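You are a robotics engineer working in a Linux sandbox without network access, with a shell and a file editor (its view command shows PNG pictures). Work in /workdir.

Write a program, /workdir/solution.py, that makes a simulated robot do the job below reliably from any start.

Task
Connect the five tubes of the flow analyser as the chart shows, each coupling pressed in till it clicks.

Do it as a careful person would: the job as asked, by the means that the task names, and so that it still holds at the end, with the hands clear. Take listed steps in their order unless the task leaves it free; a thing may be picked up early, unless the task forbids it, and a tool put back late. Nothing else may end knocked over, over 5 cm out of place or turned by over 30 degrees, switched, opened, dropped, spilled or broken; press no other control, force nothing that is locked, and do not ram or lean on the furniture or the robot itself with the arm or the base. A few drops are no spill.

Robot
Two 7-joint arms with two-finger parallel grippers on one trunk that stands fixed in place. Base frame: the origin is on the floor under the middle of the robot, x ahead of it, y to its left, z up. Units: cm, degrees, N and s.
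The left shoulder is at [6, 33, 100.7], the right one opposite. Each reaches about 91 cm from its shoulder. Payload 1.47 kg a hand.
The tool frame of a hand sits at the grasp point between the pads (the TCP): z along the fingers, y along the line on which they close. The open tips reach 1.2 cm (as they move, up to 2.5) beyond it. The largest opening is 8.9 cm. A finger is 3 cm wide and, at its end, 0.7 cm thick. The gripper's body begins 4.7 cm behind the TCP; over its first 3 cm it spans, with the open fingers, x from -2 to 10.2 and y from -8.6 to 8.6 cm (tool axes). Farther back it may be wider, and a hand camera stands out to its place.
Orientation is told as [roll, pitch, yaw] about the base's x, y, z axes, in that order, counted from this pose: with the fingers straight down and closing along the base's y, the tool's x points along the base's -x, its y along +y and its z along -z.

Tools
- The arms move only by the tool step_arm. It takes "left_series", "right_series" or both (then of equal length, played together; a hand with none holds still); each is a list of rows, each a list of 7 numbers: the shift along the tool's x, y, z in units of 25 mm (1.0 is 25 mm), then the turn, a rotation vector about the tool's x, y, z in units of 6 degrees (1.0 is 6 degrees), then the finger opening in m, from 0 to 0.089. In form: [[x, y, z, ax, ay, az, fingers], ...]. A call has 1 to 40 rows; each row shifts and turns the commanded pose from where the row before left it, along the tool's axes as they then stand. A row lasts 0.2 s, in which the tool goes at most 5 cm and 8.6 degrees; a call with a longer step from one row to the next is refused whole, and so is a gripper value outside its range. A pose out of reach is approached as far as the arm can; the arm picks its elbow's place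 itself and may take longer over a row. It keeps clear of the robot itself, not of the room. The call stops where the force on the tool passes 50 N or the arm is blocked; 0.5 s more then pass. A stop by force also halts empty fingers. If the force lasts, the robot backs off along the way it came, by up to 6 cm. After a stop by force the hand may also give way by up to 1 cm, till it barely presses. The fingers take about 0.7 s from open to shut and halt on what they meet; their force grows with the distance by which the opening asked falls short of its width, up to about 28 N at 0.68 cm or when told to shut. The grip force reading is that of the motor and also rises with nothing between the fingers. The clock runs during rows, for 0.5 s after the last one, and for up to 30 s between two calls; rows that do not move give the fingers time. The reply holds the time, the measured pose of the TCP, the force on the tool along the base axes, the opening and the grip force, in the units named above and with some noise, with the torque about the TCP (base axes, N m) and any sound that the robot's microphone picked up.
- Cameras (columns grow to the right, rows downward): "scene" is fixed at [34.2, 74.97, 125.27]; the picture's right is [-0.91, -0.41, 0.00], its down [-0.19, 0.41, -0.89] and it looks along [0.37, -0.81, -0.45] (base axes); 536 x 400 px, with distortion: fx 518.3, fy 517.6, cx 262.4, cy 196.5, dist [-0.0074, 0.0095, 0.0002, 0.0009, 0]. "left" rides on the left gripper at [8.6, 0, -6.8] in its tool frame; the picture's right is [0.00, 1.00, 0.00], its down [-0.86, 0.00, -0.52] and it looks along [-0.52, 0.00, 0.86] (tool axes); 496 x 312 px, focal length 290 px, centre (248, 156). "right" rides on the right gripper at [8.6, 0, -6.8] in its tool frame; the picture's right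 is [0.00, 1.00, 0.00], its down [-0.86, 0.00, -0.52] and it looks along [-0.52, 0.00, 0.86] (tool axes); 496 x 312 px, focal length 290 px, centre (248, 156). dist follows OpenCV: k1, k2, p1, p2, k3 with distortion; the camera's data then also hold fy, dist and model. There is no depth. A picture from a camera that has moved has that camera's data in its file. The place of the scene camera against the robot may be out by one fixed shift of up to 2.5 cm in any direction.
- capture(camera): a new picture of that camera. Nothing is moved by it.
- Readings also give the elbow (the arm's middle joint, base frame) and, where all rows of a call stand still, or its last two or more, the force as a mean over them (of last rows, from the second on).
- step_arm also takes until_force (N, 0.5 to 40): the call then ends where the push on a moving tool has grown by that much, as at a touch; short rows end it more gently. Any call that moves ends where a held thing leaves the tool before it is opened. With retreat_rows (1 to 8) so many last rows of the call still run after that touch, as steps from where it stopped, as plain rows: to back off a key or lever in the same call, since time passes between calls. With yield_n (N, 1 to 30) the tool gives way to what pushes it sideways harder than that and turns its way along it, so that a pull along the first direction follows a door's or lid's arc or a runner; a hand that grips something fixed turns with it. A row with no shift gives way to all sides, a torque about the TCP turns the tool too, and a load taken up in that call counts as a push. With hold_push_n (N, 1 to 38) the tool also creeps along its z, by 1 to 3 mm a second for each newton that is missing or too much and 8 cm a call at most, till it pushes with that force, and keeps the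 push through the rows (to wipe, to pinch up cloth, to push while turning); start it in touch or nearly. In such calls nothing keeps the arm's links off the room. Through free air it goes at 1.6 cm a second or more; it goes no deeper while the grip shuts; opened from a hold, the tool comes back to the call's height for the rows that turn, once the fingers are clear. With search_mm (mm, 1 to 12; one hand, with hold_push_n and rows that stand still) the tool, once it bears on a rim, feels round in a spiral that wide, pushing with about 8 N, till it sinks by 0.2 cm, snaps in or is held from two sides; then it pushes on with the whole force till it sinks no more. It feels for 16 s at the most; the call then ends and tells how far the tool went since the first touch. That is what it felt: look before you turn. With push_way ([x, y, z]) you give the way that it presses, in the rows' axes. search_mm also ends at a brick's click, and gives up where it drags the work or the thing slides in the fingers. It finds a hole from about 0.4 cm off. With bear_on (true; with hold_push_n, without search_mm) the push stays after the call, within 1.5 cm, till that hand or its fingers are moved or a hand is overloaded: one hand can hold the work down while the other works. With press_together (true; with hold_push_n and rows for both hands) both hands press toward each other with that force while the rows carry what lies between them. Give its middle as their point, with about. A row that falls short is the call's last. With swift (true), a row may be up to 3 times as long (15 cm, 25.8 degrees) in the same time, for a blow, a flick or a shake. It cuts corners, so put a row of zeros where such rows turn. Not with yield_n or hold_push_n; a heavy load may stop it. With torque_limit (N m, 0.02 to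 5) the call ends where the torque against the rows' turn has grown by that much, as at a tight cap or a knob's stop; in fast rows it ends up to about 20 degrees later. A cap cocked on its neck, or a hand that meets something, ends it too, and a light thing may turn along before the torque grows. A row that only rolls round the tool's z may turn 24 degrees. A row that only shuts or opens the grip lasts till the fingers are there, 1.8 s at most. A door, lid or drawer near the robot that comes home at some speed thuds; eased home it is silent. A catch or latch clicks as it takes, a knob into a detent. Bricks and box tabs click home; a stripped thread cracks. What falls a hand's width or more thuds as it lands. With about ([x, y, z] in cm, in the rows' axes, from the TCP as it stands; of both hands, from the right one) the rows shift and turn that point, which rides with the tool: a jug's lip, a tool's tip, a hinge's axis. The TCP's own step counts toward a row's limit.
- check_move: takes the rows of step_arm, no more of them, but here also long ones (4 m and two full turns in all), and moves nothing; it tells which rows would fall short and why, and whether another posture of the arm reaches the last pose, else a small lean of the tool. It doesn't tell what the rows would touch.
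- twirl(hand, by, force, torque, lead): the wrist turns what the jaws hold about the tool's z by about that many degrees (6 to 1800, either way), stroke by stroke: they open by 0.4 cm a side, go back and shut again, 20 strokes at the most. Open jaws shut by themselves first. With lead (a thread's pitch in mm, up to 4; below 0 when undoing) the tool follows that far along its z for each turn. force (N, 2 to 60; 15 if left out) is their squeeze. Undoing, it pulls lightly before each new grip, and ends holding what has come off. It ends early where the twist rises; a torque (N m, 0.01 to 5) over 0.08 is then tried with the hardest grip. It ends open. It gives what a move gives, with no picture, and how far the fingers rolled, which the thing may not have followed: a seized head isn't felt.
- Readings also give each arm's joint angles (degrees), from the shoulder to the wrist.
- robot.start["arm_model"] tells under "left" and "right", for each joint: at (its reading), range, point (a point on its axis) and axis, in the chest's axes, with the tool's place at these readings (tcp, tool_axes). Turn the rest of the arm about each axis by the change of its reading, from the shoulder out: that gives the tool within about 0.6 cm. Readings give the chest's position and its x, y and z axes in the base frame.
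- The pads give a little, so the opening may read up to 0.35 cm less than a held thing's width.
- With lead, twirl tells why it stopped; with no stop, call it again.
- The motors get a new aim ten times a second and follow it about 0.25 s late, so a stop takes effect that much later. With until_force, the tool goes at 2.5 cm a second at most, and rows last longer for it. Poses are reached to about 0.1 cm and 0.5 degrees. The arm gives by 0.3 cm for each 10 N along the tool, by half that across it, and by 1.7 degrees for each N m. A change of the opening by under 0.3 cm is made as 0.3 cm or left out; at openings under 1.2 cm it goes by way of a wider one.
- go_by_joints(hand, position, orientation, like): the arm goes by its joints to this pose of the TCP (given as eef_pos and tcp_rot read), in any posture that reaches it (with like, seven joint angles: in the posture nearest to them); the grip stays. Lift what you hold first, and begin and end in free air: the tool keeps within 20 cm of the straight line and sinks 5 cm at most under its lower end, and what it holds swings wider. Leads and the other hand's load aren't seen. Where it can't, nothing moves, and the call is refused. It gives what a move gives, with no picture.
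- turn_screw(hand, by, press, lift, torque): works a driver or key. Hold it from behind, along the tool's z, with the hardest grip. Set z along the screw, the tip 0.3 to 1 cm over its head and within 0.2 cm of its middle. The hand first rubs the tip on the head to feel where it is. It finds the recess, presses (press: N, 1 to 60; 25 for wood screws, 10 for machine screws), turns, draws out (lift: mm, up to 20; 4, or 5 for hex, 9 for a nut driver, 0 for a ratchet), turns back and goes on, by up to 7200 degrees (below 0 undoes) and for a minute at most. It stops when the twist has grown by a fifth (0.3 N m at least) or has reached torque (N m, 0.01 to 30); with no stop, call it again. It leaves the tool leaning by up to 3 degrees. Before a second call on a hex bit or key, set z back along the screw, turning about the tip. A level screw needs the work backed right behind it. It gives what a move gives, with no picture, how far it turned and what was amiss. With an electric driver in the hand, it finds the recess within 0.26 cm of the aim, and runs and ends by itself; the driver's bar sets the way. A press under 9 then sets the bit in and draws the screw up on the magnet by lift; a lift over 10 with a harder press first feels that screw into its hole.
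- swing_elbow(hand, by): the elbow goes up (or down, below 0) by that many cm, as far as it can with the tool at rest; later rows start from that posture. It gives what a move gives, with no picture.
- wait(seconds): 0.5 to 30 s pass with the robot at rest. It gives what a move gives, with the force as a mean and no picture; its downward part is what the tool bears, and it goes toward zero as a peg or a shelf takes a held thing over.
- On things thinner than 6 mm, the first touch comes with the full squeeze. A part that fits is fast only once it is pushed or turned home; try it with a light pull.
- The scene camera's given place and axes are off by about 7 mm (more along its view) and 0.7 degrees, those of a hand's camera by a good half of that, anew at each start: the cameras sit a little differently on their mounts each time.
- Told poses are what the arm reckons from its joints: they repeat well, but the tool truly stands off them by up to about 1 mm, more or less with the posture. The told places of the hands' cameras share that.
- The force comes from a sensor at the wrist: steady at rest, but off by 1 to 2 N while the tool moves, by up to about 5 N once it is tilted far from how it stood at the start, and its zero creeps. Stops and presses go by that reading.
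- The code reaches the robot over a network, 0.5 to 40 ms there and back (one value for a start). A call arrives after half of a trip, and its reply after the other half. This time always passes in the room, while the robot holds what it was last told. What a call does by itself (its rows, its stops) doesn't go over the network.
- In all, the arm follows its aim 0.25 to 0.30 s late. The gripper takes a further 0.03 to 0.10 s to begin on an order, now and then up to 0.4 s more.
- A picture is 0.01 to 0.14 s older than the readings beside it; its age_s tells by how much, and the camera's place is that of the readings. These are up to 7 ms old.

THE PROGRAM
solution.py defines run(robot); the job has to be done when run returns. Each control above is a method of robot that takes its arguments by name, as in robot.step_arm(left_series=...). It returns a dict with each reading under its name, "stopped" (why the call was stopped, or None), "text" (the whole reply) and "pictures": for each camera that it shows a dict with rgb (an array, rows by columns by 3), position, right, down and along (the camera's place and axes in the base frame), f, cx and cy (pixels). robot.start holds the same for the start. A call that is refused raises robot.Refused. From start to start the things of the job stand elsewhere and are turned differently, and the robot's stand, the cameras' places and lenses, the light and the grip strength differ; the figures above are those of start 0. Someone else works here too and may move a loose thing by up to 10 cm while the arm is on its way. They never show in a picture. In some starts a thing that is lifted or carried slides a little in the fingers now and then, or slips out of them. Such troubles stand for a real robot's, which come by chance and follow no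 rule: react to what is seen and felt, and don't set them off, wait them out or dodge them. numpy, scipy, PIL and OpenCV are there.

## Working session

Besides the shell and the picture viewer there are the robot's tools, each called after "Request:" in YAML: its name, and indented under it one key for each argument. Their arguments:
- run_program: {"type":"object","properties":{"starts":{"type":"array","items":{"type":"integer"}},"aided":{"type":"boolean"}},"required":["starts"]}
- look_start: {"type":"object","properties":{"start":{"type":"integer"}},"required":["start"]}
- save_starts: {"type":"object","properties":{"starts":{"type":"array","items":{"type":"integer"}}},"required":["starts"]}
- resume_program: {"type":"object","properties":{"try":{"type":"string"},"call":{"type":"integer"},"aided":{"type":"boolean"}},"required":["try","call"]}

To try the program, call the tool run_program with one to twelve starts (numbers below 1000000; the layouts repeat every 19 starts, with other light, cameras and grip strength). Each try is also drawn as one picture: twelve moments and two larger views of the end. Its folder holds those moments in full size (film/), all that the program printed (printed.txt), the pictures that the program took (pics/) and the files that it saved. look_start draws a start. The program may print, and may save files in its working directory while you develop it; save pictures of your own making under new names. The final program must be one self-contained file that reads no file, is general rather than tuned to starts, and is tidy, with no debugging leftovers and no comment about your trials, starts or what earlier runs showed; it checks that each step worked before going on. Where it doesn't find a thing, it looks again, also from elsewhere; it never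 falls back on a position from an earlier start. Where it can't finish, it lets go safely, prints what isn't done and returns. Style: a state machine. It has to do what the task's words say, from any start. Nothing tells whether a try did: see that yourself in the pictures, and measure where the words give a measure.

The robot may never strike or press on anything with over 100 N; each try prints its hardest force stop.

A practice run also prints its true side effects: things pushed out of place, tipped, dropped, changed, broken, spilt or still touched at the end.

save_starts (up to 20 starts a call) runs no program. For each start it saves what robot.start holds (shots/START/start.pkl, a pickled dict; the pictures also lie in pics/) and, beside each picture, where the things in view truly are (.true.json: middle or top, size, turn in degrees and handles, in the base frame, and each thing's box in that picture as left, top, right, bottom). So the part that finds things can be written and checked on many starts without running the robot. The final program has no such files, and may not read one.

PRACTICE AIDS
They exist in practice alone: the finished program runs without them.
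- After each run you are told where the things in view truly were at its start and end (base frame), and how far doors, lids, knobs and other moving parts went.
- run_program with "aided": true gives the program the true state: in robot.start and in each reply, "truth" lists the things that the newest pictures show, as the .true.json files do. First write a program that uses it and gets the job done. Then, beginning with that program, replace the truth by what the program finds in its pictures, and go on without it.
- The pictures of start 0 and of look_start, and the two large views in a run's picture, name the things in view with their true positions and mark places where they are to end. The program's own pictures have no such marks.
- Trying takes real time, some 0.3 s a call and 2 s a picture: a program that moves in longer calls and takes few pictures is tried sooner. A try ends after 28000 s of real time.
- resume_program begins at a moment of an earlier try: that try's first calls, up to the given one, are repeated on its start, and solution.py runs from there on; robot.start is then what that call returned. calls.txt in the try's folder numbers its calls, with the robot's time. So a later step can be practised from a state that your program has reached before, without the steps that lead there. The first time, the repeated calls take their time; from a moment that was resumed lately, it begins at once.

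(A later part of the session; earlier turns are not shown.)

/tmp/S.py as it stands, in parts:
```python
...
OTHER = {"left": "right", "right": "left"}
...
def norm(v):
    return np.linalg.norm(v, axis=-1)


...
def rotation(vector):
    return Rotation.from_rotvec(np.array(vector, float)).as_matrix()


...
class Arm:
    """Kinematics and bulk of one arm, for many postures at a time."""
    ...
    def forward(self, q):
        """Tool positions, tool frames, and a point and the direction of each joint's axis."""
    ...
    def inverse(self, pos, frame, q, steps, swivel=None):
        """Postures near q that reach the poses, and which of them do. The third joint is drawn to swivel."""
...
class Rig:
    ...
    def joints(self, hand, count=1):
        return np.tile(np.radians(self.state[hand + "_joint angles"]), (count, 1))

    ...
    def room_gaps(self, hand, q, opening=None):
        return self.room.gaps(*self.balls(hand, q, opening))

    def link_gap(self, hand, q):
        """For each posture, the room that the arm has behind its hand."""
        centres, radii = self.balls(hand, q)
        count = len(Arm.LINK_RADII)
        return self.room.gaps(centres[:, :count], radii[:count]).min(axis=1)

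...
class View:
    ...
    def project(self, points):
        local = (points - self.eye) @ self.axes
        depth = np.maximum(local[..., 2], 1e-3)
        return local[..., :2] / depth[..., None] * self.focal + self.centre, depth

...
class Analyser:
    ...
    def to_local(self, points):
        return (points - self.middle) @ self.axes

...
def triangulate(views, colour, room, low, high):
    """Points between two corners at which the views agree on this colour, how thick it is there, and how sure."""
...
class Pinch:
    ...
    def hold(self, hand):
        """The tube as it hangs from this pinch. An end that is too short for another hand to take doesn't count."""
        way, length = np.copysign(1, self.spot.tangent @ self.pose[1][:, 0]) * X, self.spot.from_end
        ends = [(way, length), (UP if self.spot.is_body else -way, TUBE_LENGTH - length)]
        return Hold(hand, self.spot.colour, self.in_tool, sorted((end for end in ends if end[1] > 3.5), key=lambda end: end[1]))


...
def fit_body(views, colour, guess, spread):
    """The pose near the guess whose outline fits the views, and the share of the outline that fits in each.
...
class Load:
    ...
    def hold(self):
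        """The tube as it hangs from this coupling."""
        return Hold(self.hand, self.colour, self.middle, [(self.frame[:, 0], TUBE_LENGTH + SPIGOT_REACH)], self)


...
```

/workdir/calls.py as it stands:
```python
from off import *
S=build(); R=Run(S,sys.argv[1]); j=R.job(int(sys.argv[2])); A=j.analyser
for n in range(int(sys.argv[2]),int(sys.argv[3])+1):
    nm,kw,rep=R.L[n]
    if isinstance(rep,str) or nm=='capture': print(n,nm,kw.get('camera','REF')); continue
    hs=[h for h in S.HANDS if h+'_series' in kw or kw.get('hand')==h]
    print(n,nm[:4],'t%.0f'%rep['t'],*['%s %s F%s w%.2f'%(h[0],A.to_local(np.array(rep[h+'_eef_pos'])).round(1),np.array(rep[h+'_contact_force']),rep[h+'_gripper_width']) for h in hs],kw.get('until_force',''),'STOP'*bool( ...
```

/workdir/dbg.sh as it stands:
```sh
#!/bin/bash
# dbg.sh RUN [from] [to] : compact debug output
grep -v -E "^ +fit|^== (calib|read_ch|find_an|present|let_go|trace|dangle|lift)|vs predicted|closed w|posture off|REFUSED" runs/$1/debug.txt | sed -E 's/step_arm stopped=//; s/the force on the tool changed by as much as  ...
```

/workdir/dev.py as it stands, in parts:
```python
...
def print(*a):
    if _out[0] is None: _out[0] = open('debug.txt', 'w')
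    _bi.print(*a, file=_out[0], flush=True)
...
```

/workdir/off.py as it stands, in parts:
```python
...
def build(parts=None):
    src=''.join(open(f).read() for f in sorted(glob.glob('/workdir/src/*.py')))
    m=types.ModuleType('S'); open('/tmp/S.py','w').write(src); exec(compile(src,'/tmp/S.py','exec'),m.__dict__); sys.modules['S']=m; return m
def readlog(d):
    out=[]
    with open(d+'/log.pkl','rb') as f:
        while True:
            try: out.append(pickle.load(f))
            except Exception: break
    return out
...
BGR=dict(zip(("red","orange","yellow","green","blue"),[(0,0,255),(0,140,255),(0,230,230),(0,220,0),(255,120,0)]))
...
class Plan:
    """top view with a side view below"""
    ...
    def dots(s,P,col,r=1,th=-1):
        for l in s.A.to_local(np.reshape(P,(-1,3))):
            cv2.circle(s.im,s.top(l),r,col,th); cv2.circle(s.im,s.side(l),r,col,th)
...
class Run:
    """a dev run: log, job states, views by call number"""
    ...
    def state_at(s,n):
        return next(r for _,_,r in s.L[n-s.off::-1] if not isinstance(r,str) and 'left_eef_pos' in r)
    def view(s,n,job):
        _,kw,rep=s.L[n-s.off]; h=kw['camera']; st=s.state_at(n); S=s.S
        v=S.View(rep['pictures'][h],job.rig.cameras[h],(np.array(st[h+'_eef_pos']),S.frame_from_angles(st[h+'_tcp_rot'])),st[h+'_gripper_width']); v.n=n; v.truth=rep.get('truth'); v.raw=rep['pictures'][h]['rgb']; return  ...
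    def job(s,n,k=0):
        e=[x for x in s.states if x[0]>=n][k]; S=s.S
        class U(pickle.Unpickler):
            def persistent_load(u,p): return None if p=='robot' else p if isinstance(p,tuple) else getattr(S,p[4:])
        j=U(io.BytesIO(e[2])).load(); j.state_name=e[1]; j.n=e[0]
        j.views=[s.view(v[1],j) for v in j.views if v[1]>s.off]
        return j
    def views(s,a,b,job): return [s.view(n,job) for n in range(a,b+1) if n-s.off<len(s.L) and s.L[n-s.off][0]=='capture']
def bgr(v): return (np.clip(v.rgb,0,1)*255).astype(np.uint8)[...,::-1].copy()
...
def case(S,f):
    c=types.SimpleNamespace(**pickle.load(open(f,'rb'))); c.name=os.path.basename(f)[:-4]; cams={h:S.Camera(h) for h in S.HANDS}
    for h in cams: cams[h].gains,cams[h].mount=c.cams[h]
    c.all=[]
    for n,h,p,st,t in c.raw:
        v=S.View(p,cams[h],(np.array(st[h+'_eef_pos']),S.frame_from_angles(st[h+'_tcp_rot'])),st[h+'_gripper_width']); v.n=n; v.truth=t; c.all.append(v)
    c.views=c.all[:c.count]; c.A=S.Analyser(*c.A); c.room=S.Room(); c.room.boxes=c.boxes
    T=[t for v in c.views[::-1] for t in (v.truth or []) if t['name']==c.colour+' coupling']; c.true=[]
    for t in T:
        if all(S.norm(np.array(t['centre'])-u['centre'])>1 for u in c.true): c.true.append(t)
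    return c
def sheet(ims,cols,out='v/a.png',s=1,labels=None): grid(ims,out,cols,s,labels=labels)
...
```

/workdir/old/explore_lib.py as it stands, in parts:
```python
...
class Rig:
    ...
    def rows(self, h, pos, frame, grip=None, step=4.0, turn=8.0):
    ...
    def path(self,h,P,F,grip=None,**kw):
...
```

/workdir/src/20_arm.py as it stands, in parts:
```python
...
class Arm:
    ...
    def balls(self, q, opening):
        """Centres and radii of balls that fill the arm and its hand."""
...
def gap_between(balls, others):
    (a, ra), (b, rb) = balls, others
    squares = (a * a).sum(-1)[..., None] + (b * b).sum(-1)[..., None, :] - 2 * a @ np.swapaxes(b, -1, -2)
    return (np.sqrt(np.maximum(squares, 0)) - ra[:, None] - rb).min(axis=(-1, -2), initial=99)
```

View /workdir/v/a.png

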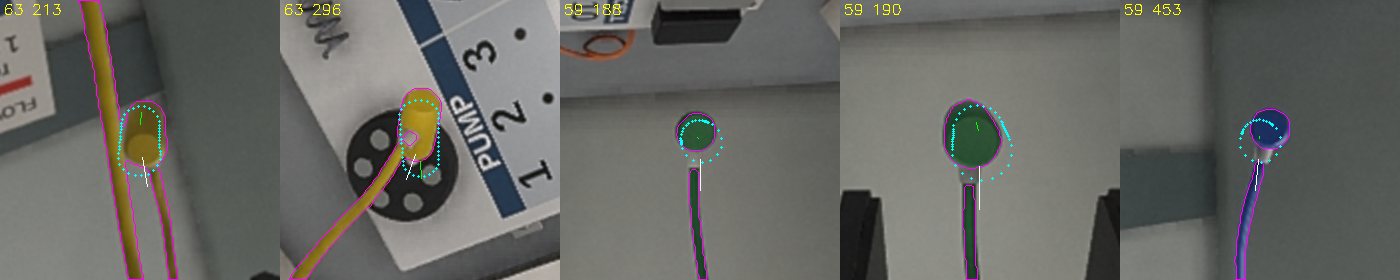

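```bash
cd /workdir && cat src/45_analyser.py | sed -n 1,125p; cat > t_off.py <<'E'
from off import *
S=build()
for name in sys.argv[1:]:
    R=Run(S,name); j=R.job(60); print(name,{h:(c.mount[:3].round(2),np.degrees(c.mount[3:]).round(2)) for h,c in j.rig.cameras.items()})
    for i,(n,st,_) in enumerate(R.states[:-1]):
        if st!='take': continue
        j=R.job(n,[x[1] for x in R.states if x[0]>=n].index('take')); m,f=j.coupling
        ns=[k for k in range(n+1,R.states[i+1][0]+1) if R.L[k][0]=='capture'][:2]; o=[]
        for k in ns:
            v=R.view(k,j); T=[t for t in v.truth or [] if t['name']==j.hold.colour+' coupling']
            if not T: continue
            t=min(T,key=lambda t:S.norm(np.array(t['centre'])-m)); tm=np.array(t['centre'])-0.3*f[:,0]-0.62*f[:,2]
            seen,sh=S.fit_body([v],j.hold.colour,(m,f),[.7,.7,.7,.05,.05])
            p=lambda x:v.project(x)[0]
            o.append('d%.0f est-true %s seen-true px %s seen-est px %s %.1f'%(S.norm(m-v.eye),((m-tm)@v.axes).round(1),(p(seen[0])-p(tm)).round(),(p(seen[0])-p(m)).round(),sh[0]))
        print(n,S.OTHER[j.hold.hand][0],' | '.join(o))
E
python3 t_off.py 020_start59 020_start63
```

```text
# ---------------------------------------------------------------- the analyser

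def dark_spots(view, level):
    """The pixels at which the view shows a small dark spot on a plain bright ground at this level."""
    scale, low, high = 8, np.array([40.0, -60.0]), np.array([95.0, 50.0])
    x, y = np.meshgrid(*(np.arange(a, b, 1 / scale) for a, b in zip(low, high)), indexing="ij")
    pixels = view.project(np.stack([x, y, np.full_like(x, level)], axis=-1))[0].astype(np.float32)
    flat = cv2.GaussianBlur(cv2.remap(view.grey, pixels, None, cv2.INTER_LINEAR), (0, 0), 0.9)
    ring = cv2.circle(np.zeros((15, 15), np.uint8), (7, 7), 7, 1, 1)
    dimmest, brightest = cv2.erode(flat, ring), cv2.dilate(flat, ring)
    peaks = (flat == cv2.erode(flat, np.ones((9, 9)))) & (dimmest > 0.45)
    peaks &= (dimmest - flat > 0.07) & (dimmest - flat > 0.6 * (brightest - dimmest))
    spots = []
    for row, column in np.argwhere(peaks[6:-6, 6:-6]) + 6:
        near = np.s_[row - 5:row + 6, column - 5:column + 6]
        weight = np.maximum(0, 0.7 * dimmest[row, column] + 0.3 * flat[row, column] - flat[near])
        spots.append((pixels[near] * weight[..., None]).sum(axis=(0, 1)) / weight.sum())
    spots = np.array(spots, float).reshape(-1, 2)
    return spots[view.sample(view.chroma, spots) < 0.12]


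def rows_of_ten(marks, shortest, longest):
    """Rows of ten evenly spaced places, left to right, on which six or more of these level marks lie.

    Gives for each row its places and the index of the mark at each place, or -1.
    """
    rows = {}
    for a, b in itertools.permutations(marks, 2):
        step = b - a
        if not (shortest < norm(step) < longest and -step[1] > 0.8 * norm(step)):
            continue
        for tolerance in (0.15, 0.1, 0.07):
            places = np.round((marks - a) @ step / (step @ step))
            near = norm(marks - a - places[:, None] * step) < tolerance * norm(step)
            near = np.flatnonzero(near & (np.abs(places) < 10))
            if len(set(places[near])) < 2:
                break
            step, a = np.polyfit(places[near], marks[near], 1)
        at = dict(zip(places[near], near))
        for first in range(-9, 1):
            index = tuple(at.get(first + k, -1) for k in range(10))
            if index.count(-1) <= 4:
                rows[index] = a + (first + np.arange(10))[:, None] * step
    return [(places, np.array(index)) for index, places in rows.items()]


def scaled_row(view, places, pitch):
    """The middle and the turn of a row with this pitch that the view shows at these places."""
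    step = places[1] - places[0]
    return view.eye + (places.mean(axis=0) - view.eye) * pitch / norm(step), wrap(bearing(step) + np.pi / 2)


def find_analyser(view):
    """The analyser as this view shows it: a row of ten ports with the blue band behind it. None if it doesn't."""
    level = view.eye[2] - 40
    blue = (view.rgb[..., 2] - view.rgb[..., 0] > 0.06).astype(float)
    band = np.array([[u, v, 0] for u in (4.2, 4.8, 5.4) for v in np.linspace(-19.5, 19.5, 118)])
    best, found = 0.0, None
    for places, index in rows_of_ten(view.on_level(dark_spots(view, level), level), 3, 5):
        analyser = Analyser(*scaled_row(view, places, PORT_PITCH))
        pixels, _ = view.project(analyser.to_base(band))
        share = view.sample(blue, pixels).mean()
        score = share + 0.01 * (index >= 0).sum()
        if view.shows(pixels).all() and share > 0.25 and score > best:
            best, found = score, analyser
    return found


def read_chart(view):
    """The ports of each colour, read off the chart's row of dots, and that row's middle and turn. None if unclear."""
    radius = 0.62 * view.focal / 36
    ring = 2.0 * radius * heading(np.linspace(0, 2 * np.pi, 24, endpoint=False))[:, :2]
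    pixels, colours = [], []
    for colour, mask in view.masks.items():
        inside = cv2.GaussianBlur(cv2.distanceTransform(mask.astype(np.uint8), cv2.DIST_L2, 5), (0, 0), 1.0)
        peaks = np.argwhere((inside == cv2.dilate(inside, np.ones((9, 9)))) & (inside > 0.45 * radius))[:, ::-1]
        for pixel in peaks[view.sample(mask.astype(float), peaks[:, None] + ring).mean(axis=1) < 0.25]:
            pixels.append(pixel)
            colours.append(colour)
    if len(pixels) < 10:
        return None
    for places, index in rows_of_ten(view.on_level(np.array(pixels), view.eye[2] - 25), 2.5, 5.5):
        ports = {c: tuple(k for k in range(10) if index[k] >= 0 and colours[index[k]] == c) for c in COLOURS}
        if all(len(pair) == 2 for pair in ports.values()):
            return (ports, *scaled_row(view, places, CHART_PITCH))
    return None


def finger_tip_pixel(views):
    """Where one camera's views with shut fingers show the near edge of their tips, or None."""
    dark = np.max([v.grey for v in views], axis=0) < 0.3
    _, labels = cv2.connectedComponents(cv2.morphologyEx(dark.astype(np.uint8), cv2.MORPH_CLOSE, np.ones((1, 9))))
    fingers = (labels == labels[-30, labels.shape[1] // 2]) & (labels > 0)
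    rows = np.flatnonzero(fingers.sum(axis=1) > 18)
    if not len(rows) or fingers[rows[0] + 3:rows[0] + 9].sum(axis=1).max() > 50:
        return None
    return np.array([np.nonzero(fingers[rows[0] + 3:rows[0] + 9])[1].mean(), rows[0] - 0.5])


class Analyser:
    """Where the analyser stands. Its ports also serve as the marks by which the cameras are calibrated."""

    def __init__(self, middle, turn):
        self.middle, self.turn = middle, turn

    @property
    def axes(self):
        return rotation([0, 0, self.turn])

    def to_base(self, local):
        return self.middle + np.asarray(local, float) @ self.axes.T

    def to_local(self, points):
        return (points - self.middle) @ self.axes

    def furnish(self, room):
        for name, (low, high) in FIXTURES.items():
            room.put(name, low, high, self.middle, self.axes)

    def sightings(self, view, gate):
        """The numbers of the ports that the view shows, and their pixels."""
        spots = dark_spots(view, self.middle[2])
        if not len(spots):
            return np.zeros(0, int), spots
020_start59 {'left': (array([-0.61, -0.11,  0.3 ]), array([-0.18,  0.23,  0.31])), 'right': (array([ 0.08, -0.41, -0.27]), array([-0.58, -0.35,  0.2 ]))}
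70 r d23 est-true [ 0.  -0.1  0.1] seen-true px [-0.  1.] seen-est px [-1.  1.] 0.9 | d16 est-true [ 0.  -0.1  0.1] seen-true px [-1. -1.] seen-est px [-1.  0.] 0.9
92 l d23 est-true [ 0.   0.2 -0.1] seen-true px [ 2. -2.] seen-est px [ 2. -5.] 1.0 | d16 est-true [ 0.   0.2 -0.1] seen-true px [ 3. -4.] seen-est px [ 2. -8.] 0.9
184 l d23 est-true [0.1 0.2 0.2] seen-true px [-1. -1.] seen-est px [-2. -4.] 1.0 | d16 est-true [0.2 0.2 0.2] seen-true px [-2. -1.] seen-est px [-5. -4.] 1.0
201 l d23 est-true [-0.  -0.1  0.1] seen-true px [ 0. -0.] seen-est px [1. 1.] 0.9 | d16 est-true [-0.  -0.1  0.1] seen-true px [-0. -1.] seen-est px [ 1. -0.] 0.9
230 r d24 est-true [ 0.  -0.1  0.1] seen-true px [1. 2.] seen-est px [0. 2.] 1.0 | d17 est-true [ 0.  -0.1  0.1] seen-true px [ 1. -0.] seen-est px [1. 1.] 1.0
303 l d24 est-true [-0.1 -0.2  0. ] seen-true px [-1. -1.] seen-est px [1. 1.] 0.9 | d17 est-true [-0.1 -0.2 -0.1] seen-true px [ 0. -2.] seen-est px [2. 2.] 1.0
334 r d24 est-true [-0.   0.1  0.1] seen-true px [1. 0.] seen-est px [ 1. -1.] 0.9 | d17 est-true [-0.   0.1  0.1] seen-true px [2. 0.] seen-est px [ 2. -1.] 1.0
418 r d24 est-true [0.1 0.1 0. ] seen-true px [2. 1.] seen-est px [ 1. -1.] 1.0 | d17 est-true [0.1 0.1 0. ] seen-true px [7. 2.] seen-est px [5. 0.] 0.7
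447 l d23 est-true [-0.1  0.3 -0.2] seen-true px [ 4. -3.] seen-est px [ 4. -6.] 1.0
464 l d23 est-true [-0.1 -0.2 -0.1] seen-true px [-1. -4.] seen-est px [ 0. -1.] 0.9 | d16 est-true [-0.1 -0.2 -0.1] seen-true px [ 0. -4.] seen-est px [ 2. -1.] 0.9
543 r d24 est-true [-0.   0.1  0.2] seen-true px [ 1. -0.] seen-est px [ 2. -1.] 0.8 | d17 est-true [-0.   0.1  0.2] seen-true px [ 2. -1.] seen-est px [ 2. -2.] 0.8
020_start63 {'left': (array([0.62, 0.01, 0.07]), array([-0.06, -0.22, -0.34])), 'right': (array([0.25, 0.2 , 0.7 ]), array([-0.57, -0.22, -0.35]))}
66 r d23 est-true [ 0.  -0.   0.1] seen-true px [ 2. -3.] seen-est px [ 2. -3.] 1.0 | d16 est-true [ 0.  -0.   0.1] seen-true px [ 4. -5.] seen-est px [ 3. -5.] 0.9
207 r d22 est-true [ 0.  -0.   0.2] seen-true px [ 3. -4.] seen-est px [ 3. -4.] 0.8
242 r d23 est-true [-0.   0.   0.2] seen-true px [ 2. -3.] seen-est px [ 3. -3.] 1.0 | d16 est-true [-0.   0.   0.2] seen-true px [ 5. -4.] seen-est px [ 5. -4.] 1.0
291 l d24 est-true [ 0.6  0.5 -0.2] seen-true px [ 7. -2.] seen-est px [-1. -7.] 0.9
308 l d23 est-true [-0.1 -0.1 -0.3] seen-true px [-0. -3.] seen-est px [ 1. -1.] 1.0 | d16 est-true [-0.1 -0.1 -0.3] seen-true px [-1. -4.] seen-est px [ 1. -2.] 1.0
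384 l d24 est-true [-0.2 -0.1 -0.2] seen-true px [-1. -3.] seen-est px [ 1. -2.] 1.0 | d17 est-true [-0.2 -0.1 -0.1] seen-true px [-1. -4.] seen-est px [ 2. -3.] 1.0
405 r d23 est-true [-0.2  0.1  0. ] seen-true px [-1.  1.] seen-est px [ 1. -0.] 1.0 | d16 est-true [-0.2  0.1  0. ] seen-true px [-2.  1.] seen-est px [ 1. -1.] 1.0
```

```bash
cd /workdir && python3 - <<'E'
from off import *
S=build(); R=Run(S,'020_start59'); j=R.job(351); rig=j.rig
for n in (347,351,352,353,354):
    rig.state=R.state_at(n); g=rig.room_gaps('right',rig.joints('right'))[0]
    print(n,np.round(rig.state['right_joint angles']),rig.state['right_elbow'],j.analyser.to_local(np.array(rig.state['right_elbow'])),{k:round(x,1) for k,x in zip(rig.room.boxes,g) if x<5},'link',rig.link_gap('right',rig.joints('right')),'other',S.gap_between(rig.balls('right'),rig.balls('left')))
print(R.L[353][2]['text']); print(j.analyser.middle)
E
cat src/20_arm.py | sed -n 1,188p
```

```text
347 [  20.   81.  -78.   61.  120.  130. -128.] [35.09, -28.09, 104.19] [-32.28 -23.57  26.22] {'trunk': np.float64(3.3), 'wall': np.float64(2.6), 'port 9': np.float64(2.7)} link [2.63] other [12.29]
351 [   9.   88.  -70.   47.  123.  128. -127.] [35.8, -33.08, 99.78] [-31.57 -28.56  21.81] {'wall': np.float64(0.9), 'case': np.float64(0.3), 'heater and cell': np.float64(2.5), 'right rail': np.float64(3.8), 'port 9': np.float64(-0.6)} link [0.88] other [16.61]
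352 [   9.   88.  -70.   46.  124.  128. -127.] [35.81, -33.31, 99.7] [-31.56 -28.79  21.73] {'wall': np.float64(0.8), 'case': np.float64(0.5), 'heater and cell': np.float64(2.5), 'right rail': np.float64(3.9), 'port 9': np.float64(-0.6)} link [0.85] other [16.65]
353 [   2.   89.  -69.   36.  124.  127. -124.] [35.39, -37.09, 99.1] [-31.99 -32.57  21.13] {'wall': np.float64(-1.5), 'case': np.float64(1.3), 'heater and cell': np.float64(4.1), 'port 9': np.float64(0.9)} link [-1.46] other [18.27]
354 [ 18.  30. -37.  79.  62. 104. -44.] [24.51, -30.39, 123.87] [-42.86 -25.86  45.9 ] {'trunk': np.float64(4.8)} link [4.84] other [6.29]
t: 701.6
left_eef_pos: [64.25, -9.57, 97.26]
left_tcp_rot: [2.7, 46.6, 172.5]
left_contact_force: [-1.4, -1.1, 0.2]
left_torque: [0.12, -0.08, 0.09]
left_gripper_width: 1.48
left_grasp_force: 27.5
left_joint angles: [47.8, 28.0, -11.9, 95.6, -46.2, 20.4, 69.5]
left_elbow: [19.08, 20.21, 124.19]
right_eef_pos: [68.45, -26.64, 81.5]
right_tcp_rot: [-2.2, 68.5, -76.7]
right_contact_force: [1.3, -0.6, 0.0]
right_torque: [0.07, 0.07, 0.13]
right_gripper_width: 2.28
right_grasp_force: 0.1
right_joint angles: [1.7, 89.4, -69.0, 35.8, 123.9, 127.0, -123.7]
right_elbow: [35.39, -37.09, 99.1]
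right joints allow a turn about the tool's z of: [300.0, -50.0]
the right forearm leant on something, up to 20 N
chest position: [-0.0, 0.0, 100.7]
chest axes: [[1.0, 0.0, 0.0], [0.0, 1.0, -0.0001], [0.0, 0.0001, 1.0]]
stops so far: 1
stopped in row 4 (right hand): the arm was blocked; the commanded pose is now the measured one
[67.36 -4.51 77.97]

# ---------------------------------------------------------------- the arms and the room

def hand_balls(opening):
    """Balls (x, y, z, radius in the tool frame) that fill a hand with this opening."""
    pad, knuckle = opening / 2, 3.9 + 0.45 * opening
    balls = [(9.2, 0, -8.3, 1.9), (6.4, 0, -10.3, 1.3), (-4.0, 0, -10.2, 2.4),
             (0, 0, -16, 4.0), (0, 0, -20, 4.0), (0, 0, -25.5, 4.4)]
    for s in (-1, 1):
        balls += [(0, s * 2.8, -7.3, 2.7), (0, s * 1.8, -12, 3.8), (0, s * knuckle, -4.5, 1.4),
                  (0, s * (pad + knuckle + 0.7) / 2, -2.9, 1.4)]
        for x in (-1, 1):
            balls += [(1.2 * x, s * (pad + 0.33), FINGER_TIP - 0.33, 0.33),
                      (0.9 * x, s * (pad + 0.65), 0.7, 0.65), (0.9 * x, s * (pad + 0.7), -0.9, 0.7)]
    return np.array(balls, float)


def finger_gap(points, opening):
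    """How far points, given in the tool frame, lie outside the fingers and the space between them."""
    x, y, z = np.moveaxis(points, -1, 0)
    outer = opening / 2 + np.interp(z, [-4.5, -2, 1.3, 1.4], [4.5, 2.4, 1.3, 0.65])
    return np.max([np.abs(x) - np.interp(z, [-4.7, -4], [3.7, 1.5]), np.abs(y) - outer, z - FINGER_TIP], axis=0)


def string_of_balls(a, b, radius):
    return np.insert(np.linspace(a, b, 2 + int(norm(b - a) / 2)), 3, radius, axis=1)


def place_balls(balls, pos, frame):
    return pos[..., None, :] + balls[:, :3] @ np.swapaxes(frame, -1, -2)


class Arm:
    """Kinematics and bulk of one arm, for many postures at a time."""

    LINK_RADII = np.array([6.0, 5.5, 5.5, 5.2, 5.2, 5.0, 5.0, 5.0, 5.0, 4.5, 4.5, 4.8])

    def __init__(self, model, chest, chest_axes):
        base = np.array(chest_axes, float).T
        self.at = np.radians(model["at"])
        self.low, self.high = np.radians(model["range"]).T
        self.point = np.array(model["point"]) @ base.T + chest
        self.axis = unit(np.array(model["axis"]) @ base.T)
        self.skew = np.array([np.cross(np.eye(3), a) for a in self.axis])
        self.tcp = base @ model["tcp"] + chest
        self.frame = Rotation.from_matrix(base @ np.array(model["tool_axes"]).T).as_matrix()
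        self.shoulder = self.point[0]
        self.mirror = np.sign(self.axis[0, 2])
        self.roll_sense = np.sign(self.axis[6] @ self.frame[:, 2])

    def forward(self, q):
        """Tool positions, tool frames, and a point and the direction of each joint's axis."""
        n = len(q)
        turn, shift = np.tile(np.eye(3), (n, 1, 1)), np.zeros((n, 3))
        points, axes = np.empty((n, 7, 3)), np.empty((n, 7, 3))
        sin, cos = np.sin(q - self.at)[..., None, None], np.cos(q - self.at)[..., None, None]
        for i, skew in enumerate(self.skew):
            points[:, i], axes[:, i] = turn @ self.point[i] + shift, turn @ self.axis[i]
            turn = turn @ (np.eye(3) + sin[:, i] * skew + (1 - cos[:, i]) * (skew @ skew))
            shift = points[:, i] - turn @ self.point[i]
        return turn @ self.tcp + shift, turn @ self.frame, points, axes

    def inverse(self, pos, frame, q, steps, swivel=None):
        """Postures near q that reach the poses, and which of them do. The third joint is drawn to swivel."""
        for k in range(steps + 1):
            at, turned, points, axes = self.forward(q)
            error = np.hstack([pos - at, 20 * turn_between(turned, frame)])
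            size = norm(error)
            if k == steps:
                return q, size < 0.2
            columns = np.concatenate([np.cross(axes, at[:, None] - points), 20 * axes], axis=2)
            jacobian = columns.transpose(0, 2, 1)
            drift = np.zeros_like(q)
            if swivel is not None and k < steps - 5:
                drift[:, 2] = 0.3 * (swivel - q[:, 2])
            wanted = error[..., None] - jacobian @ drift[..., None]
            damped = jacobian @ columns + (0.1 + size)[:, None, None] * np.eye(6)
            change = drift + (columns @ np.linalg.solve(damped, wanted))[..., 0]
            change *= np.minimum(1, 0.4 / (np.abs(change).max(axis=1, keepdims=True) + 1e-9))
            q = np.clip(q + change, self.low, self.high)

    def postures(self, pos, frame, swivels=(-55, -25, 0, 30)):
        """Elbow-up postures that reach the poses, and for each the index of its pose."""
        index = np.repeat(np.arange(len(pos)), len(swivels))
        swivel = np.tile(np.radians(swivels), len(pos))
        pos, frame = pos[index], frame[index]
        q = np.tile(np.radians([0.0, 20, 0, 100, 0, 60, 0]), (len(pos), 1))
        q[:, 0] = bearing(pos - 25 * frame[:, :, 2] - self.shoulder) * self.mirror - 0.7 * swivel
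        q[:, 2] = swivel
        _, turned, _, axes = self.forward(q)
        x = (tipping(frame[:, :, 2], turned[:, :, 2]) @ frame)[:, :, 0]
        q[:, 6] = np.arctan2((np.cross(turned[:, :, 0], x) * axes[:, 6]).sum(1), (turned[:, :, 0] * x).sum(1))
        q, reached = self.inverse(pos, frame, np.clip(q, self.low, self.high), 32, swivel)
        return q[reached], index[reached]

    def follow(self, q, goal, count, roll=0.0):
        """The postures that straight moves from the postures q to the goals pass through, and which moves are made."""
        start, way, made = self.forward(q)[:2], [], np.ones(len(q), bool)
        for share in np.arange(1, count + 1) / count:
            after, reached = self.inverse(*between(start, goal, share, roll), q, 4)
            made &= reached & (np.abs(after - q).max(axis=1) < 0.8)
            q = after
            way.append(q)
        return np.stack(way, axis=1), made

    def rolls_to(self, q, frames):
        """The rolls about the tool's z that lead from the postures q to these frames within the last joint's range."""
        now = self.forward(q)[1]
        x = (tipping(now[:, :, 2], frames[..., 2]) @ now)[:, :, 0]
        twist = np.arctan2(-(x * frames[..., 1]).sum(-1), (x * frames[..., 0]).sum(-1))
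        return self.roll_sense * (wrap(q[:, 6] + self.roll_sense * twist) - q[:, 6])

    @staticmethod
    def plain(q):
        """Whether each posture is one that a move by the joints is sure to end in: no bent-back wrist, no folded elbow."""
        return (q[..., 5] > np.radians(-15)) & (q[..., 3] < np.radians(146))

    def plainer(self, q):
        """For each posture, the first plain one that the arm comes to as it tips its fingers down."""
        way, _ = self.follow(q, tipped_down(self.forward(q)[:2], 0.3), 6)
        way = np.concatenate([q[:, None], way], axis=1)
        steady = np.cumsum(np.abs(np.diff(way, axis=1, prepend=way[:, :1])).max(axis=2) > 0.8, axis=1) == 0
        return way[np.arange(len(q)), (self.plain(way) & steady).argmax(axis=1)]

    def awkwardness(self, pos, frame):
        """A rough cost for each tool pose, from where it puts the wrist and how it bends it."""
        fingers = frame[:, :, 2]
        wrist = pos - norm(self.tcp - self.point[5]) * fingers - self.shoulder
        outward = (unit(wrist * [1, 1, 0]) * fingers).sum(-1)
        cost = np.interp(norm(wrist), [28, 38, 61, 69, 71.5], [12, 0, 0, 4, 12]) + np.interp(fingers[:, 2], [-0.2, 0.3, 1], [0, 2, 8])
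        across = -np.sign(self.shoulder[1]) * bearing(wrist)
        return cost + np.interp(outward - fingers[:, 2], [-0.5, 0.6], [10, 0]) + np.interp(across, [0.6, 1.2], [0, 10])

    def strain(self, q):
        """A cost for postures that are near a joint's limit or nearly stretched."""
        room = np.minimum(q - self.low, self.high - q)
        return (np.maximum(0, 1 - room / np.radians([25, 25, 25, 75, 25, 25, 25])) ** 2).sum(-1)

    def balls(self, q, opening):
        """Centres and radii of balls that fill the arm and its hand."""
        pos, frame, points, axes = self.forward(q)
        shoulder, elbow, wrist = points[:, 0], points[:, 3], points[:, 4]
        out, upper, hinge, fore, flank = (self.mirror * s * axes[:, i] for i, s in zip(range(1, 6), (-1, 1, -1, 1, -1)))
        crook = wrist - 34.25 * fore
        links = [shoulder + 10 * upper - 8 * out, shoulder + 19 * upper, elbow, elbow + 5 * hinge, elbow + 10 * hinge,
                 (elbow + crook) / 2 + 10 * hinge + 5 * fore, crook + 10 * fore + 8 * hinge, crook + 11 * fore,
                 crook + 19 * fore, wrist - 8 * fore + 5 * flank, wrist + 8 * flank, wrist]
        hand = hand_balls(opening)
        centres = np.concatenate([np.stack(links, axis=1), place_balls(hand, pos, frame)], axis=1)
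        return centres, np.concatenate([self.LINK_RADII, hand[:, 3]])


class Room:
    """The things that the arms keep clear of, as named boxes."""

    def __init__(self):
        self.boxes = {}

    def put(self, name, low, high, origin=np.zeros(3), axes=np.eye(3)):
        low, high = np.array(low, float), np.array(high, float)
        self.boxes[name] = (origin + axes @ (low + high) / 2, axes, (high - low) / 2)

    def distances(self, points, names=None):
        """The signed distance of each point from each box, along a new last axis."""
        out = []
        for name in names or self.boxes:
            centre, axes, half = self.boxes[name]
            beyond = np.abs((points - centre) @ axes) - half
            out.append(norm(np.maximum(beyond, 0)) + np.minimum(beyond.max(axis=-1), 0))
        return np.stack(out, axis=-1)

    def hides(self, name, eye, points):
        """Whether this box stands between the eye and each point."""
        centre, axes, half = self.boxes[name]
        start, way = (eye - centre) @ axes, (points - eye) @ axes + 1e-9
        near, far = (-half - start) / way, (half - start) / way
        enters, leaves = np.minimum(near, far).max(axis=-1), np.maximum(near, far).min(axis=-1)
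        return (enters < leaves) & (enters < 1) & (leaves > 0)

    def gaps(self, centres, radii, names=None):
        return (self.distances(centres, names) - radii[:, None]).min(axis=-2)


def gap_between(balls, others):
    (a, ra), (b, rb) = balls, others
    squares = (a * a).sum(-1)[..., None] + (b * b).sum(-1)[..., None, :] - 2 * a @ np.swapaxes(b, -1, -2)
    return (np.sqrt(np.maximum(squares, 0)) - ra[:, None] - rb).min(axis=(-1, -2), initial=99)
```

```bash
cd /workdir && cat > t_elbow.py <<'E'
from off import *
S=build(); rows=[]
for d in sorted(glob.glob('runs/0[12][6-90]_*')):
    if not os.path.exists(d+'/log.pkl'): continue
    L=readlog(d); st=L[0][2]
    if 'arm_model' not in st: continue
    arms={h:S.Arm(st['arm_model'][h],np.array(st['chest position']),st['chest axes']) for h in S.HANDS}
    for n,(nm,kw,rep) in enumerate(L[1:],1):
        if isinstance(rep,str) or nm=='capture': continue
        odd=[l for l in rep['text'].split('\n') if 'leant' in l or 'touch' in l and 'first touch' not in l and 'as at a touch' not in l or 'bump' in l or 'struck' in l]
        if odd: print(d[5:],n,odd)
        if nm=='step_arm':
            for h in S.HANDS:
                if h+'_series' not in kw or rep['stopped']: continue
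                rows_=np.array(kw[h+'_series']); 
                if np.abs(rows_[:,:6]).sum()<3: continue
                a=arms[h]; q=np.radians([st[h+'_joint angles']]); pos,fr=[x[0] for x in a.forward(q)[:2]]
                for r in rows_:
                    pos=pos+fr@r[:3]*2.5; fr=fr@S.rotation(r[3:6]*np.radians(6)); q,ok=a.inverse(pos[None],fr[None],q,3)
                q1=np.radians([rep[h+'_joint angles']]); e=S.norm(a.balls(q,0)[0]-a.balls(q1,0)[0])[0,:12]
                rows.append((d[5:],n,h,np.radians(st[h+'_joint angles']),q[0],q1[0],e,rep['t']-st['t'],rows_))
        st=rep
pickle.dump(rows,open('v/elbow.pkl','wb'))
E=np.array([r[6] for r in rows]); print(len(E),np.percentile(E.max(1),[50,75,90,97,100]),np.percentile(E[:,8:].max(1),[50,75,90,97,100]))
for r in sorted(rows,key=lambda r:-r[6].max())[:14]: print(r[0],r[1],r[2][0],np.degrees(r[3]).round(),np.degrees(r[4]).round(),np.degrees(r[5]-r[4]).round(),r[6].max().round(1))
E
python3 t_elbow.py
```

```text
016_start39 103 ['the right forearm leant on something, up to 31 N']
020_start59 353 ['the right forearm leant on something, up to 20 N']
020_start59 354 ['the right forearm leant on something, up to 8 N']
658 [ 0.21  0.31  0.47  0.71 31.66] [ 0.16  0.23  0.33  0.49 19.34]
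017_start0 204 l [ 10.  -0.  11. 136.  -4.  28.   2.] [ -21.    5.   46.  158. -169.   66.  166.] [ -77.  -68.   79.   -3.  186. -148. -122.] 31.7
016_start41 56 r [ 41.  -8.  -4. 137.  74.  20. 118.] [ 18.   9.  20. 138. 163.  41. 175.] [-54.  21.  53.  -2.   4.  -7.   0.] 13.6
019_start42 136 r [ 10.  27.  27. 146.  26. -55. -17.] [ 58.  18. -24. 132.  64.  -5. -44.] [ -3.  -1.  -0.   4. -29.   0.  25.] 4.8
020_start57 407 l [ 34.   3.   1. 136.  17.  -8. -22.] [ 25.  23.   8. 141.   4. -65. -13.] [-14.   2.  16.  -0.   2.  -0.  -7.] 2.9
018_start39 381 l [-12.  50.  27.  79. -44.  53. 114.] [-90.   8.  90. 109.  19.  33.  54.] [ -1.   6.   3.   1. -10.  -2.   7.] 2.8
018_start0 68 l [ -40.    1.   52.   96.   16.   53. -135.] [-55. -28.  61. 107.  39.  49.  25.] [-5. -5.  1. -0.  7.  3. -4.] 2.8
019_start39 289 r [ 14.  -5.  29. 148.  17. -20. 156.] [-19.  22.  49. 134. -20. -22. 175.] [ -5.   2.   8.   1.  13.   0. -13.] 2.6
016_start41 62 r [-23.  37.  64. 124. 175.  28. 170.] [-49.  30.  85. 139. 172.  28. 175.] [-1.  4.  0. -0.  3. -1. -7.] 2.5
019_start42 57 l [ 38.   5.   1. 101. -58.  45.  -0.] [ -14.   21.   51.  102.   47.   14. -130.] [ 7. -3. -9. -1.  7.  3. -4.] 1.8
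017_start0 190 l [-111.  -52.  132.  144.   11.  -78.   28.] [-159.   -6.  175.  126.    1.   25.   -8.] [ 12.  -0. -12.   1.   4.  -1.  -3.] 1.7
020_start63 212 r [ -15.   14.   35.  126.  -56.  -10. -126.] [  24.   30.   -2.  133.  -15.  -68. -159.] [ 6. -0. -7. -0. -0. -0.  3.] 1.5
019_start39 169 l [-10.   6.  41. 102.  -7.  50.  93.] [ -46.   36.   66.   96.   26.   62. -141.] [-2.  3.  3. -0. -4. -1.  2.] 1.5
019_start42 363 l [-10.  46.  43.  39. 132. -49. -14.] [ 14.  43.   6. 100. 102. -29.  31.] [ 4.  0. -5. -1.  4.  2. -2.] 1.2
020_start57 267 l [ -8.  27.  31. 116. -21.  42. -55.] [ -50.   -2.   47.  109.   62.   60. -122.] [ 7.  0. -7.  0. -0. -0.  0.] 1.0
```

```bash
cd /workdir && ./dbg.sh 020_start57 | grep -v "^carry\|^leave\|^hand_over" | cut -c1-150; python3 - <<'E'
from off import *
S=build(); R=Run(S,'020_start57'); ims=[]; lab=[]
for n,st,_ in R.states:
    if st!='pinch': continue
    j=R.job(n,[x[1] for x in R.states if x[0]>=n].index('pinch')); A=j.analyser
    P=Plan(A,S,-52,50,5,-16,26,14)
    for c,t in j.tubes.items():
        P.dots(t.points,BGR[c],1); P.dots(t.body_points,BGR[c],2)
    ims.append(P.im); lab.append(str(n))
sheet(ims,3,'v/b.png',1,lab)
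E
```

```text
survey [17] t21 | seated []
pinch [42] t46 | pinch yellow left at [-1.2 13.1 0.8] cost 2.1 from_end 6.4 tilt 0
inspect [53] t85 | at [1.4 1.0 31.9] p0.4 s0.6 L6.4 v4
take [63] t101 | slid 0.0 | port 5 right s 37- 
inspect [78] t133 | at [-0.3 6.0 11.1] p-0.1 s0.9 L31.4 v4 | P7.9 r-16
take [87] t146 | slid 0.0 | port 2 left s 37- 
plug [99] t182 | slid 0.0 | [103] snap | port 2 left s 37- way -157
plug [108] t206 | slid 0.0 | [112] snap | port 5 right s 37- way -67
survey [115] t225 | seated [2, 5]
pinch [134] t246 | pinch green right at [9.9 -30.9 -2.8 ] cost 0.9 from_end 6.7 tilt 17
inspect [146] t289 | at [1.2 -2.5 31.7] p0.1 s0.8 L6.7 v4
take [153] t296 | slid 0.0 | port 7 left s 26+ 
inspect [169] t323 | at [-3.8 -6.4 13.7 ] p0.8 s0.5 L31.4 v4 | P8.8 r76
inspect [179] t342 | at [-4.0 -0.6 17.2] p-0.9 s-0.0 L31.4 v3
take [184] t346 | slid 0.3 | port 8 right s 43- 
plug [195] t373 | slid 0.1 | slid 0.2 | slid 0.0 | slid 0.0 |SETBACK the green coupling doesn't click into port 8
recover [219] t469
survey [225] t488 | seated [2, 5]
pinch [256] t524 | pinch red left at [-13.2 12.6 -4.7] cost 1.0 from_end 6.6 tilt 0
inspect [268] t567 | at [-0.4 1.8 28.4] p-0.2 s0.9 L6.6 v4 | P4.2 r-214
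inspect [278] t592 | at [-4.6 2.2 22.4] p-0.8 s0.4 L6.6 v3
take [285] t599 | slid 0.0 | port 4 right s 20+ 
inspect [299] t623 | at [-2.7 -1.6 19.9] p-0.7 s0.6 L31.4 v5 | P4.2 r43
inspect [312] t649 | at [4.4 0.8 15.8] p-0.7 s0.6 L31.4 v3
take [317] t654 | slid 0.1 | port 1 left s 26+ 
plug [327] t677 | slid 0.1 | [331] snap | port 1 left s 26+ way 7
plug [336] t698 | slid 0.0 | [340] snap | port 4 right s 20+ way 23
survey [343] t715 | seated [1, 2, 4, 5]
pinch [363] t738 | pinch green right at [-10.1 -15.6 -4.5] cost 0.8 from_end 6.7 tilt 0
inspect [376] t777
change_ends [395] t807
inspect [395] t807 | at [1.0 -5.3 17.7 ] p-0.3 s0.9 L23.3 v4
take [402] t815 | slid 0.0 | port 7 left s 9+ 
inspect [419] t858 | at [3.6 -10.1 12.9] p0.7 s0.5 L31.4 v4 | P8.6 r46
inspect [429] t874 | at [2.5 7.1 19.7 ] p0.8 s0.4 L31.4 v3 | P7.7 r29
take [434] t878 | slid 0.0 | port 8 right s 48- 
plug [446] t911 | slid 0.1 | [450] snap | port 8 right s 48- way -157
plug [457] t938 | slid 0.2 | [461] snap | port 7 left s 9+ way -15
survey [464] t954 | seated [1, 2, 4, 5, 7, 8]
pinch [485] t979 | pinch blue left at [4.0 31.5 -4.7] cost 1.6 from_end 7.6 tilt 0
inspect [497] t1022 | at [-1.4 -2. 34.6] p0.2 s0.9 L7.6 v4
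take [505] t1030 | slid 0.0 | port 6 right s 20- 
inspect [519] t1063 | at [4.7 3.5 12.8] p0.9 s0.1 L31.4 v4 | P14.2 r22
inspect [529] t1084 | at [-3.9 -9.4 22.8] p0.9 s0.2 L31.4 v4 | P13.8 r69
inspect [539] t1103 | at [0.3 2.2 27.7] p0.9 s0.2 L31.4 v3
take [548] t1110 | slid 0.0 | port 3 left s 37- 
plug [562] t1149 | slid 0.0 | [566] snap | port 3 left s 37- way -165
```

View /workdir/v/b.png

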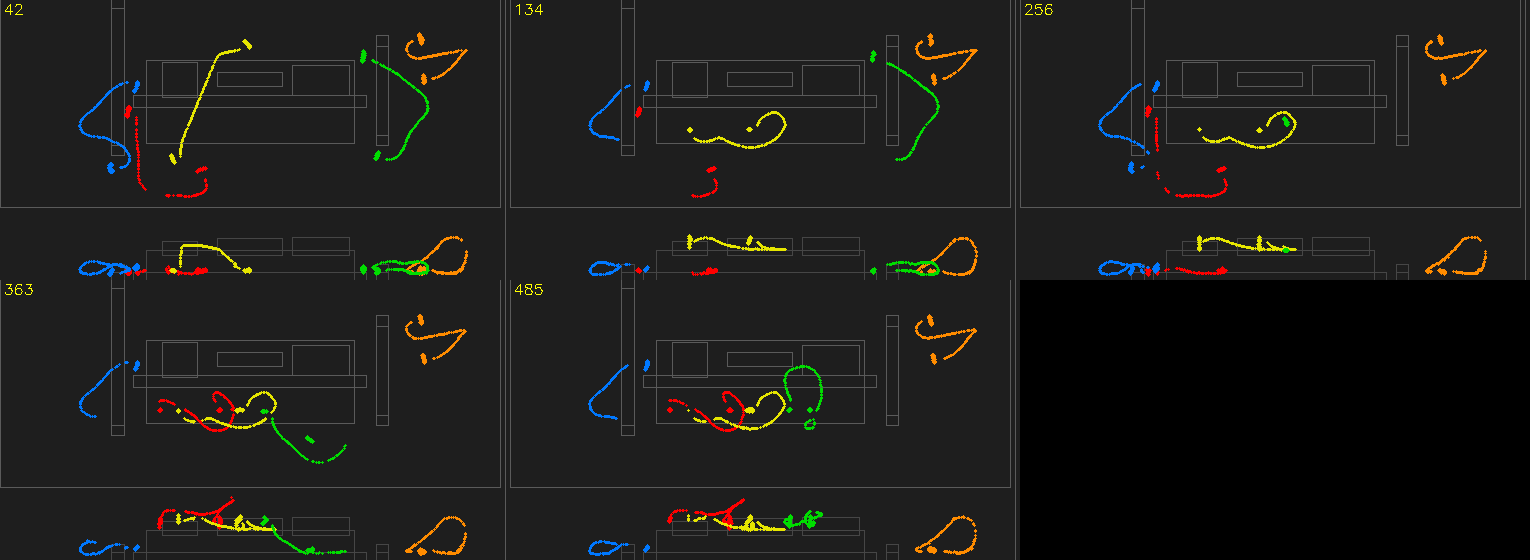

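```bash
cd /workdir && python3 - <<'E'
from off import *
S=build(); R=Run(S,'020_start57'); j=R.job(256); V=R.views(226,256,j); ims=[]
for v in V[6:]:
    im=bgr(v); im[v.masks['green']]=(255,0,255); ims.append(im)
sheet(ims,3,'v/a.png',0.9,[str(v.n) for v in V[6:]])
low, high = j.analyser.middle + [(-22, -52, S.TABLE_LEVEL + 0.1), (34, 52, 13)]
p,r,s=S.triangulate(V,'green',j.rig.room,low,high); print(len(V),len(p),np.percentile(s,[10,50,90]))
print(R.L[219][2]['text'][:0]); 
E
python3 calls.py 020_start57 218 226
```

```text
12 175 [0.54 0.81 2.28]

218 step t468 r [  1.  -10.9   2.9] F[-15.9  -1.8  37.5] w1.44   
219 step t469 r [  1.1 -10.9   2.9] F[ 0.1 -0.3  1.3] w1.44 7.0 STOP 
220 step t471 r [  1.1 -10.9   2.9] F[0.  0.  0.1] w3.53   
221 step t475 r [  3.2 -16.3   9.7] F[-0.2  1.4 -0.7] w3.53 4  
222 step t478 l [ 0.5  7.4 15. ] F[-0.1 -1.9  0.5] w1.48 7.0 STOP 
223 step t482 l [1.9 6.5 9.4] F[-0.1 -2.6  1. ] w1.48 7.0 STOP 
224 step t484 l [1.9 6.5 9.3] F[-0.3 -0.5 -0.5] w3.47   
225 step t488 l [-0.8  9.9 17.2] F[-0.4 -0.6 -0.5] w3.47 4  
226 step t489 l [-0.8  9.9 17.2] F[-0.3 -0.5 -0.5] w0.00   
```

View /workdir/v/a.png

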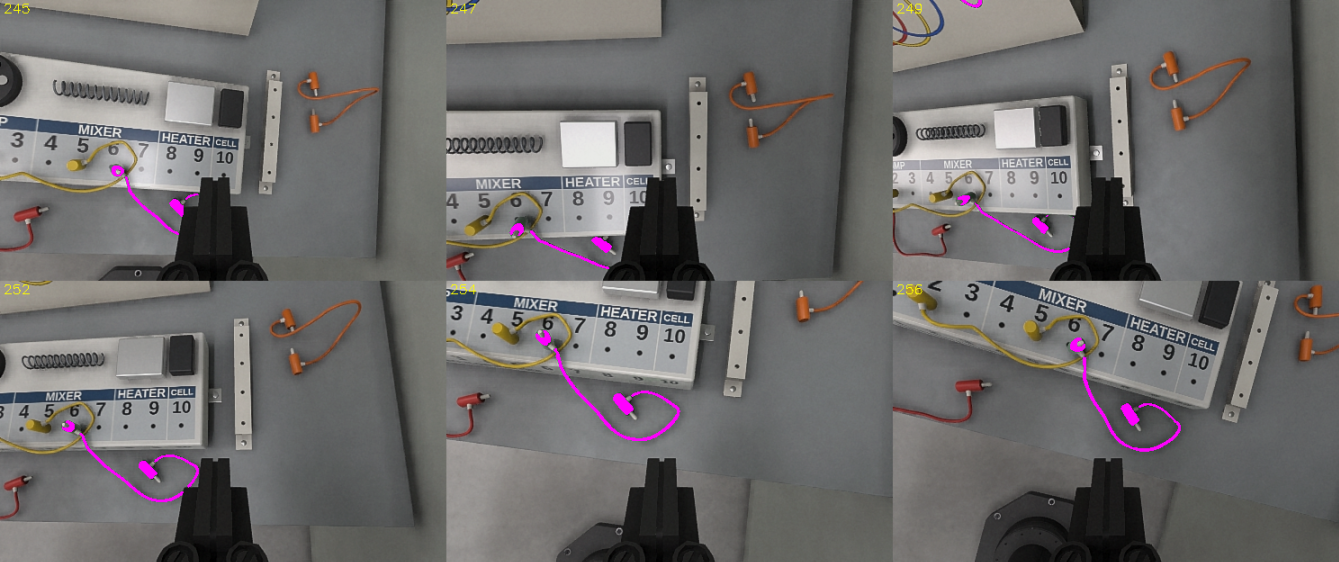

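```bash
cd /workdir && python3 - <<'E'
from off import *
S=build(); R=Run(S,'020_start57'); j=R.job(256); V=R.views(226,256,j); ims=[]
for v in V[:6]:
    im=bgr(v); im[v.masks['green']]=(255,0,255); ims.append(im)
    print(v.n,[ (j.analyser.to_local(np.array(t['centre'])).round(1)) for t in v.truth if t['name']=='green coupling'])
for v in V[6:]: print(v.n,[ (j.analyser.to_local(np.array(t['centre'])).round(1)) for t in v.truth if t['name']=='green coupling'])
sheet(ims,3,'v/a.png',0.8,[str(v.n) for v in V[:6]])
E
```

```text
229 [array([  3.6, -15. ,  11.5]), array([ 2.3, -3. ,  1. ])]
231 [array([  3.6, -15. ,  11.5]), array([ 2.3, -3. ,  1. ])]
233 [array([  3.6, -15. ,  11.5]), array([ 2.3, -3. ,  1. ])]
235 [array([  3.6, -15. ,  11.5]), array([ 2.3, -3. ,  1. ])]
237 [array([  3.6, -15. ,  11.5]), array([ 2.3, -3. ,  1. ])]
239 [array([  3.6, -15. ,  11.6]), array([ 2.3, -3. ,  1. ])]
245 [array([ -6.2, -12.7,  -4.3]), array([-0.6, -3.6,  2.2])]
247 [array([ -6.2, -12.7,  -4.3]), array([-0.6, -3.6,  2.2])]
249 [array([ -6.2, -12.7,  -4.3]), array([-0.6, -3.6,  2.2])]
252 [array([ -6.2, -12.7,  -4.3]), array([-0.6, -3.6,  2.2])]
254 [array([ -6.2, -12.7,  -4.3]), array([-0.6, -3.6,  2.2])]
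256 [array([ -6.2, -12.7,  -4.3]), array([-0.6, -3.6,  2.2])]
```

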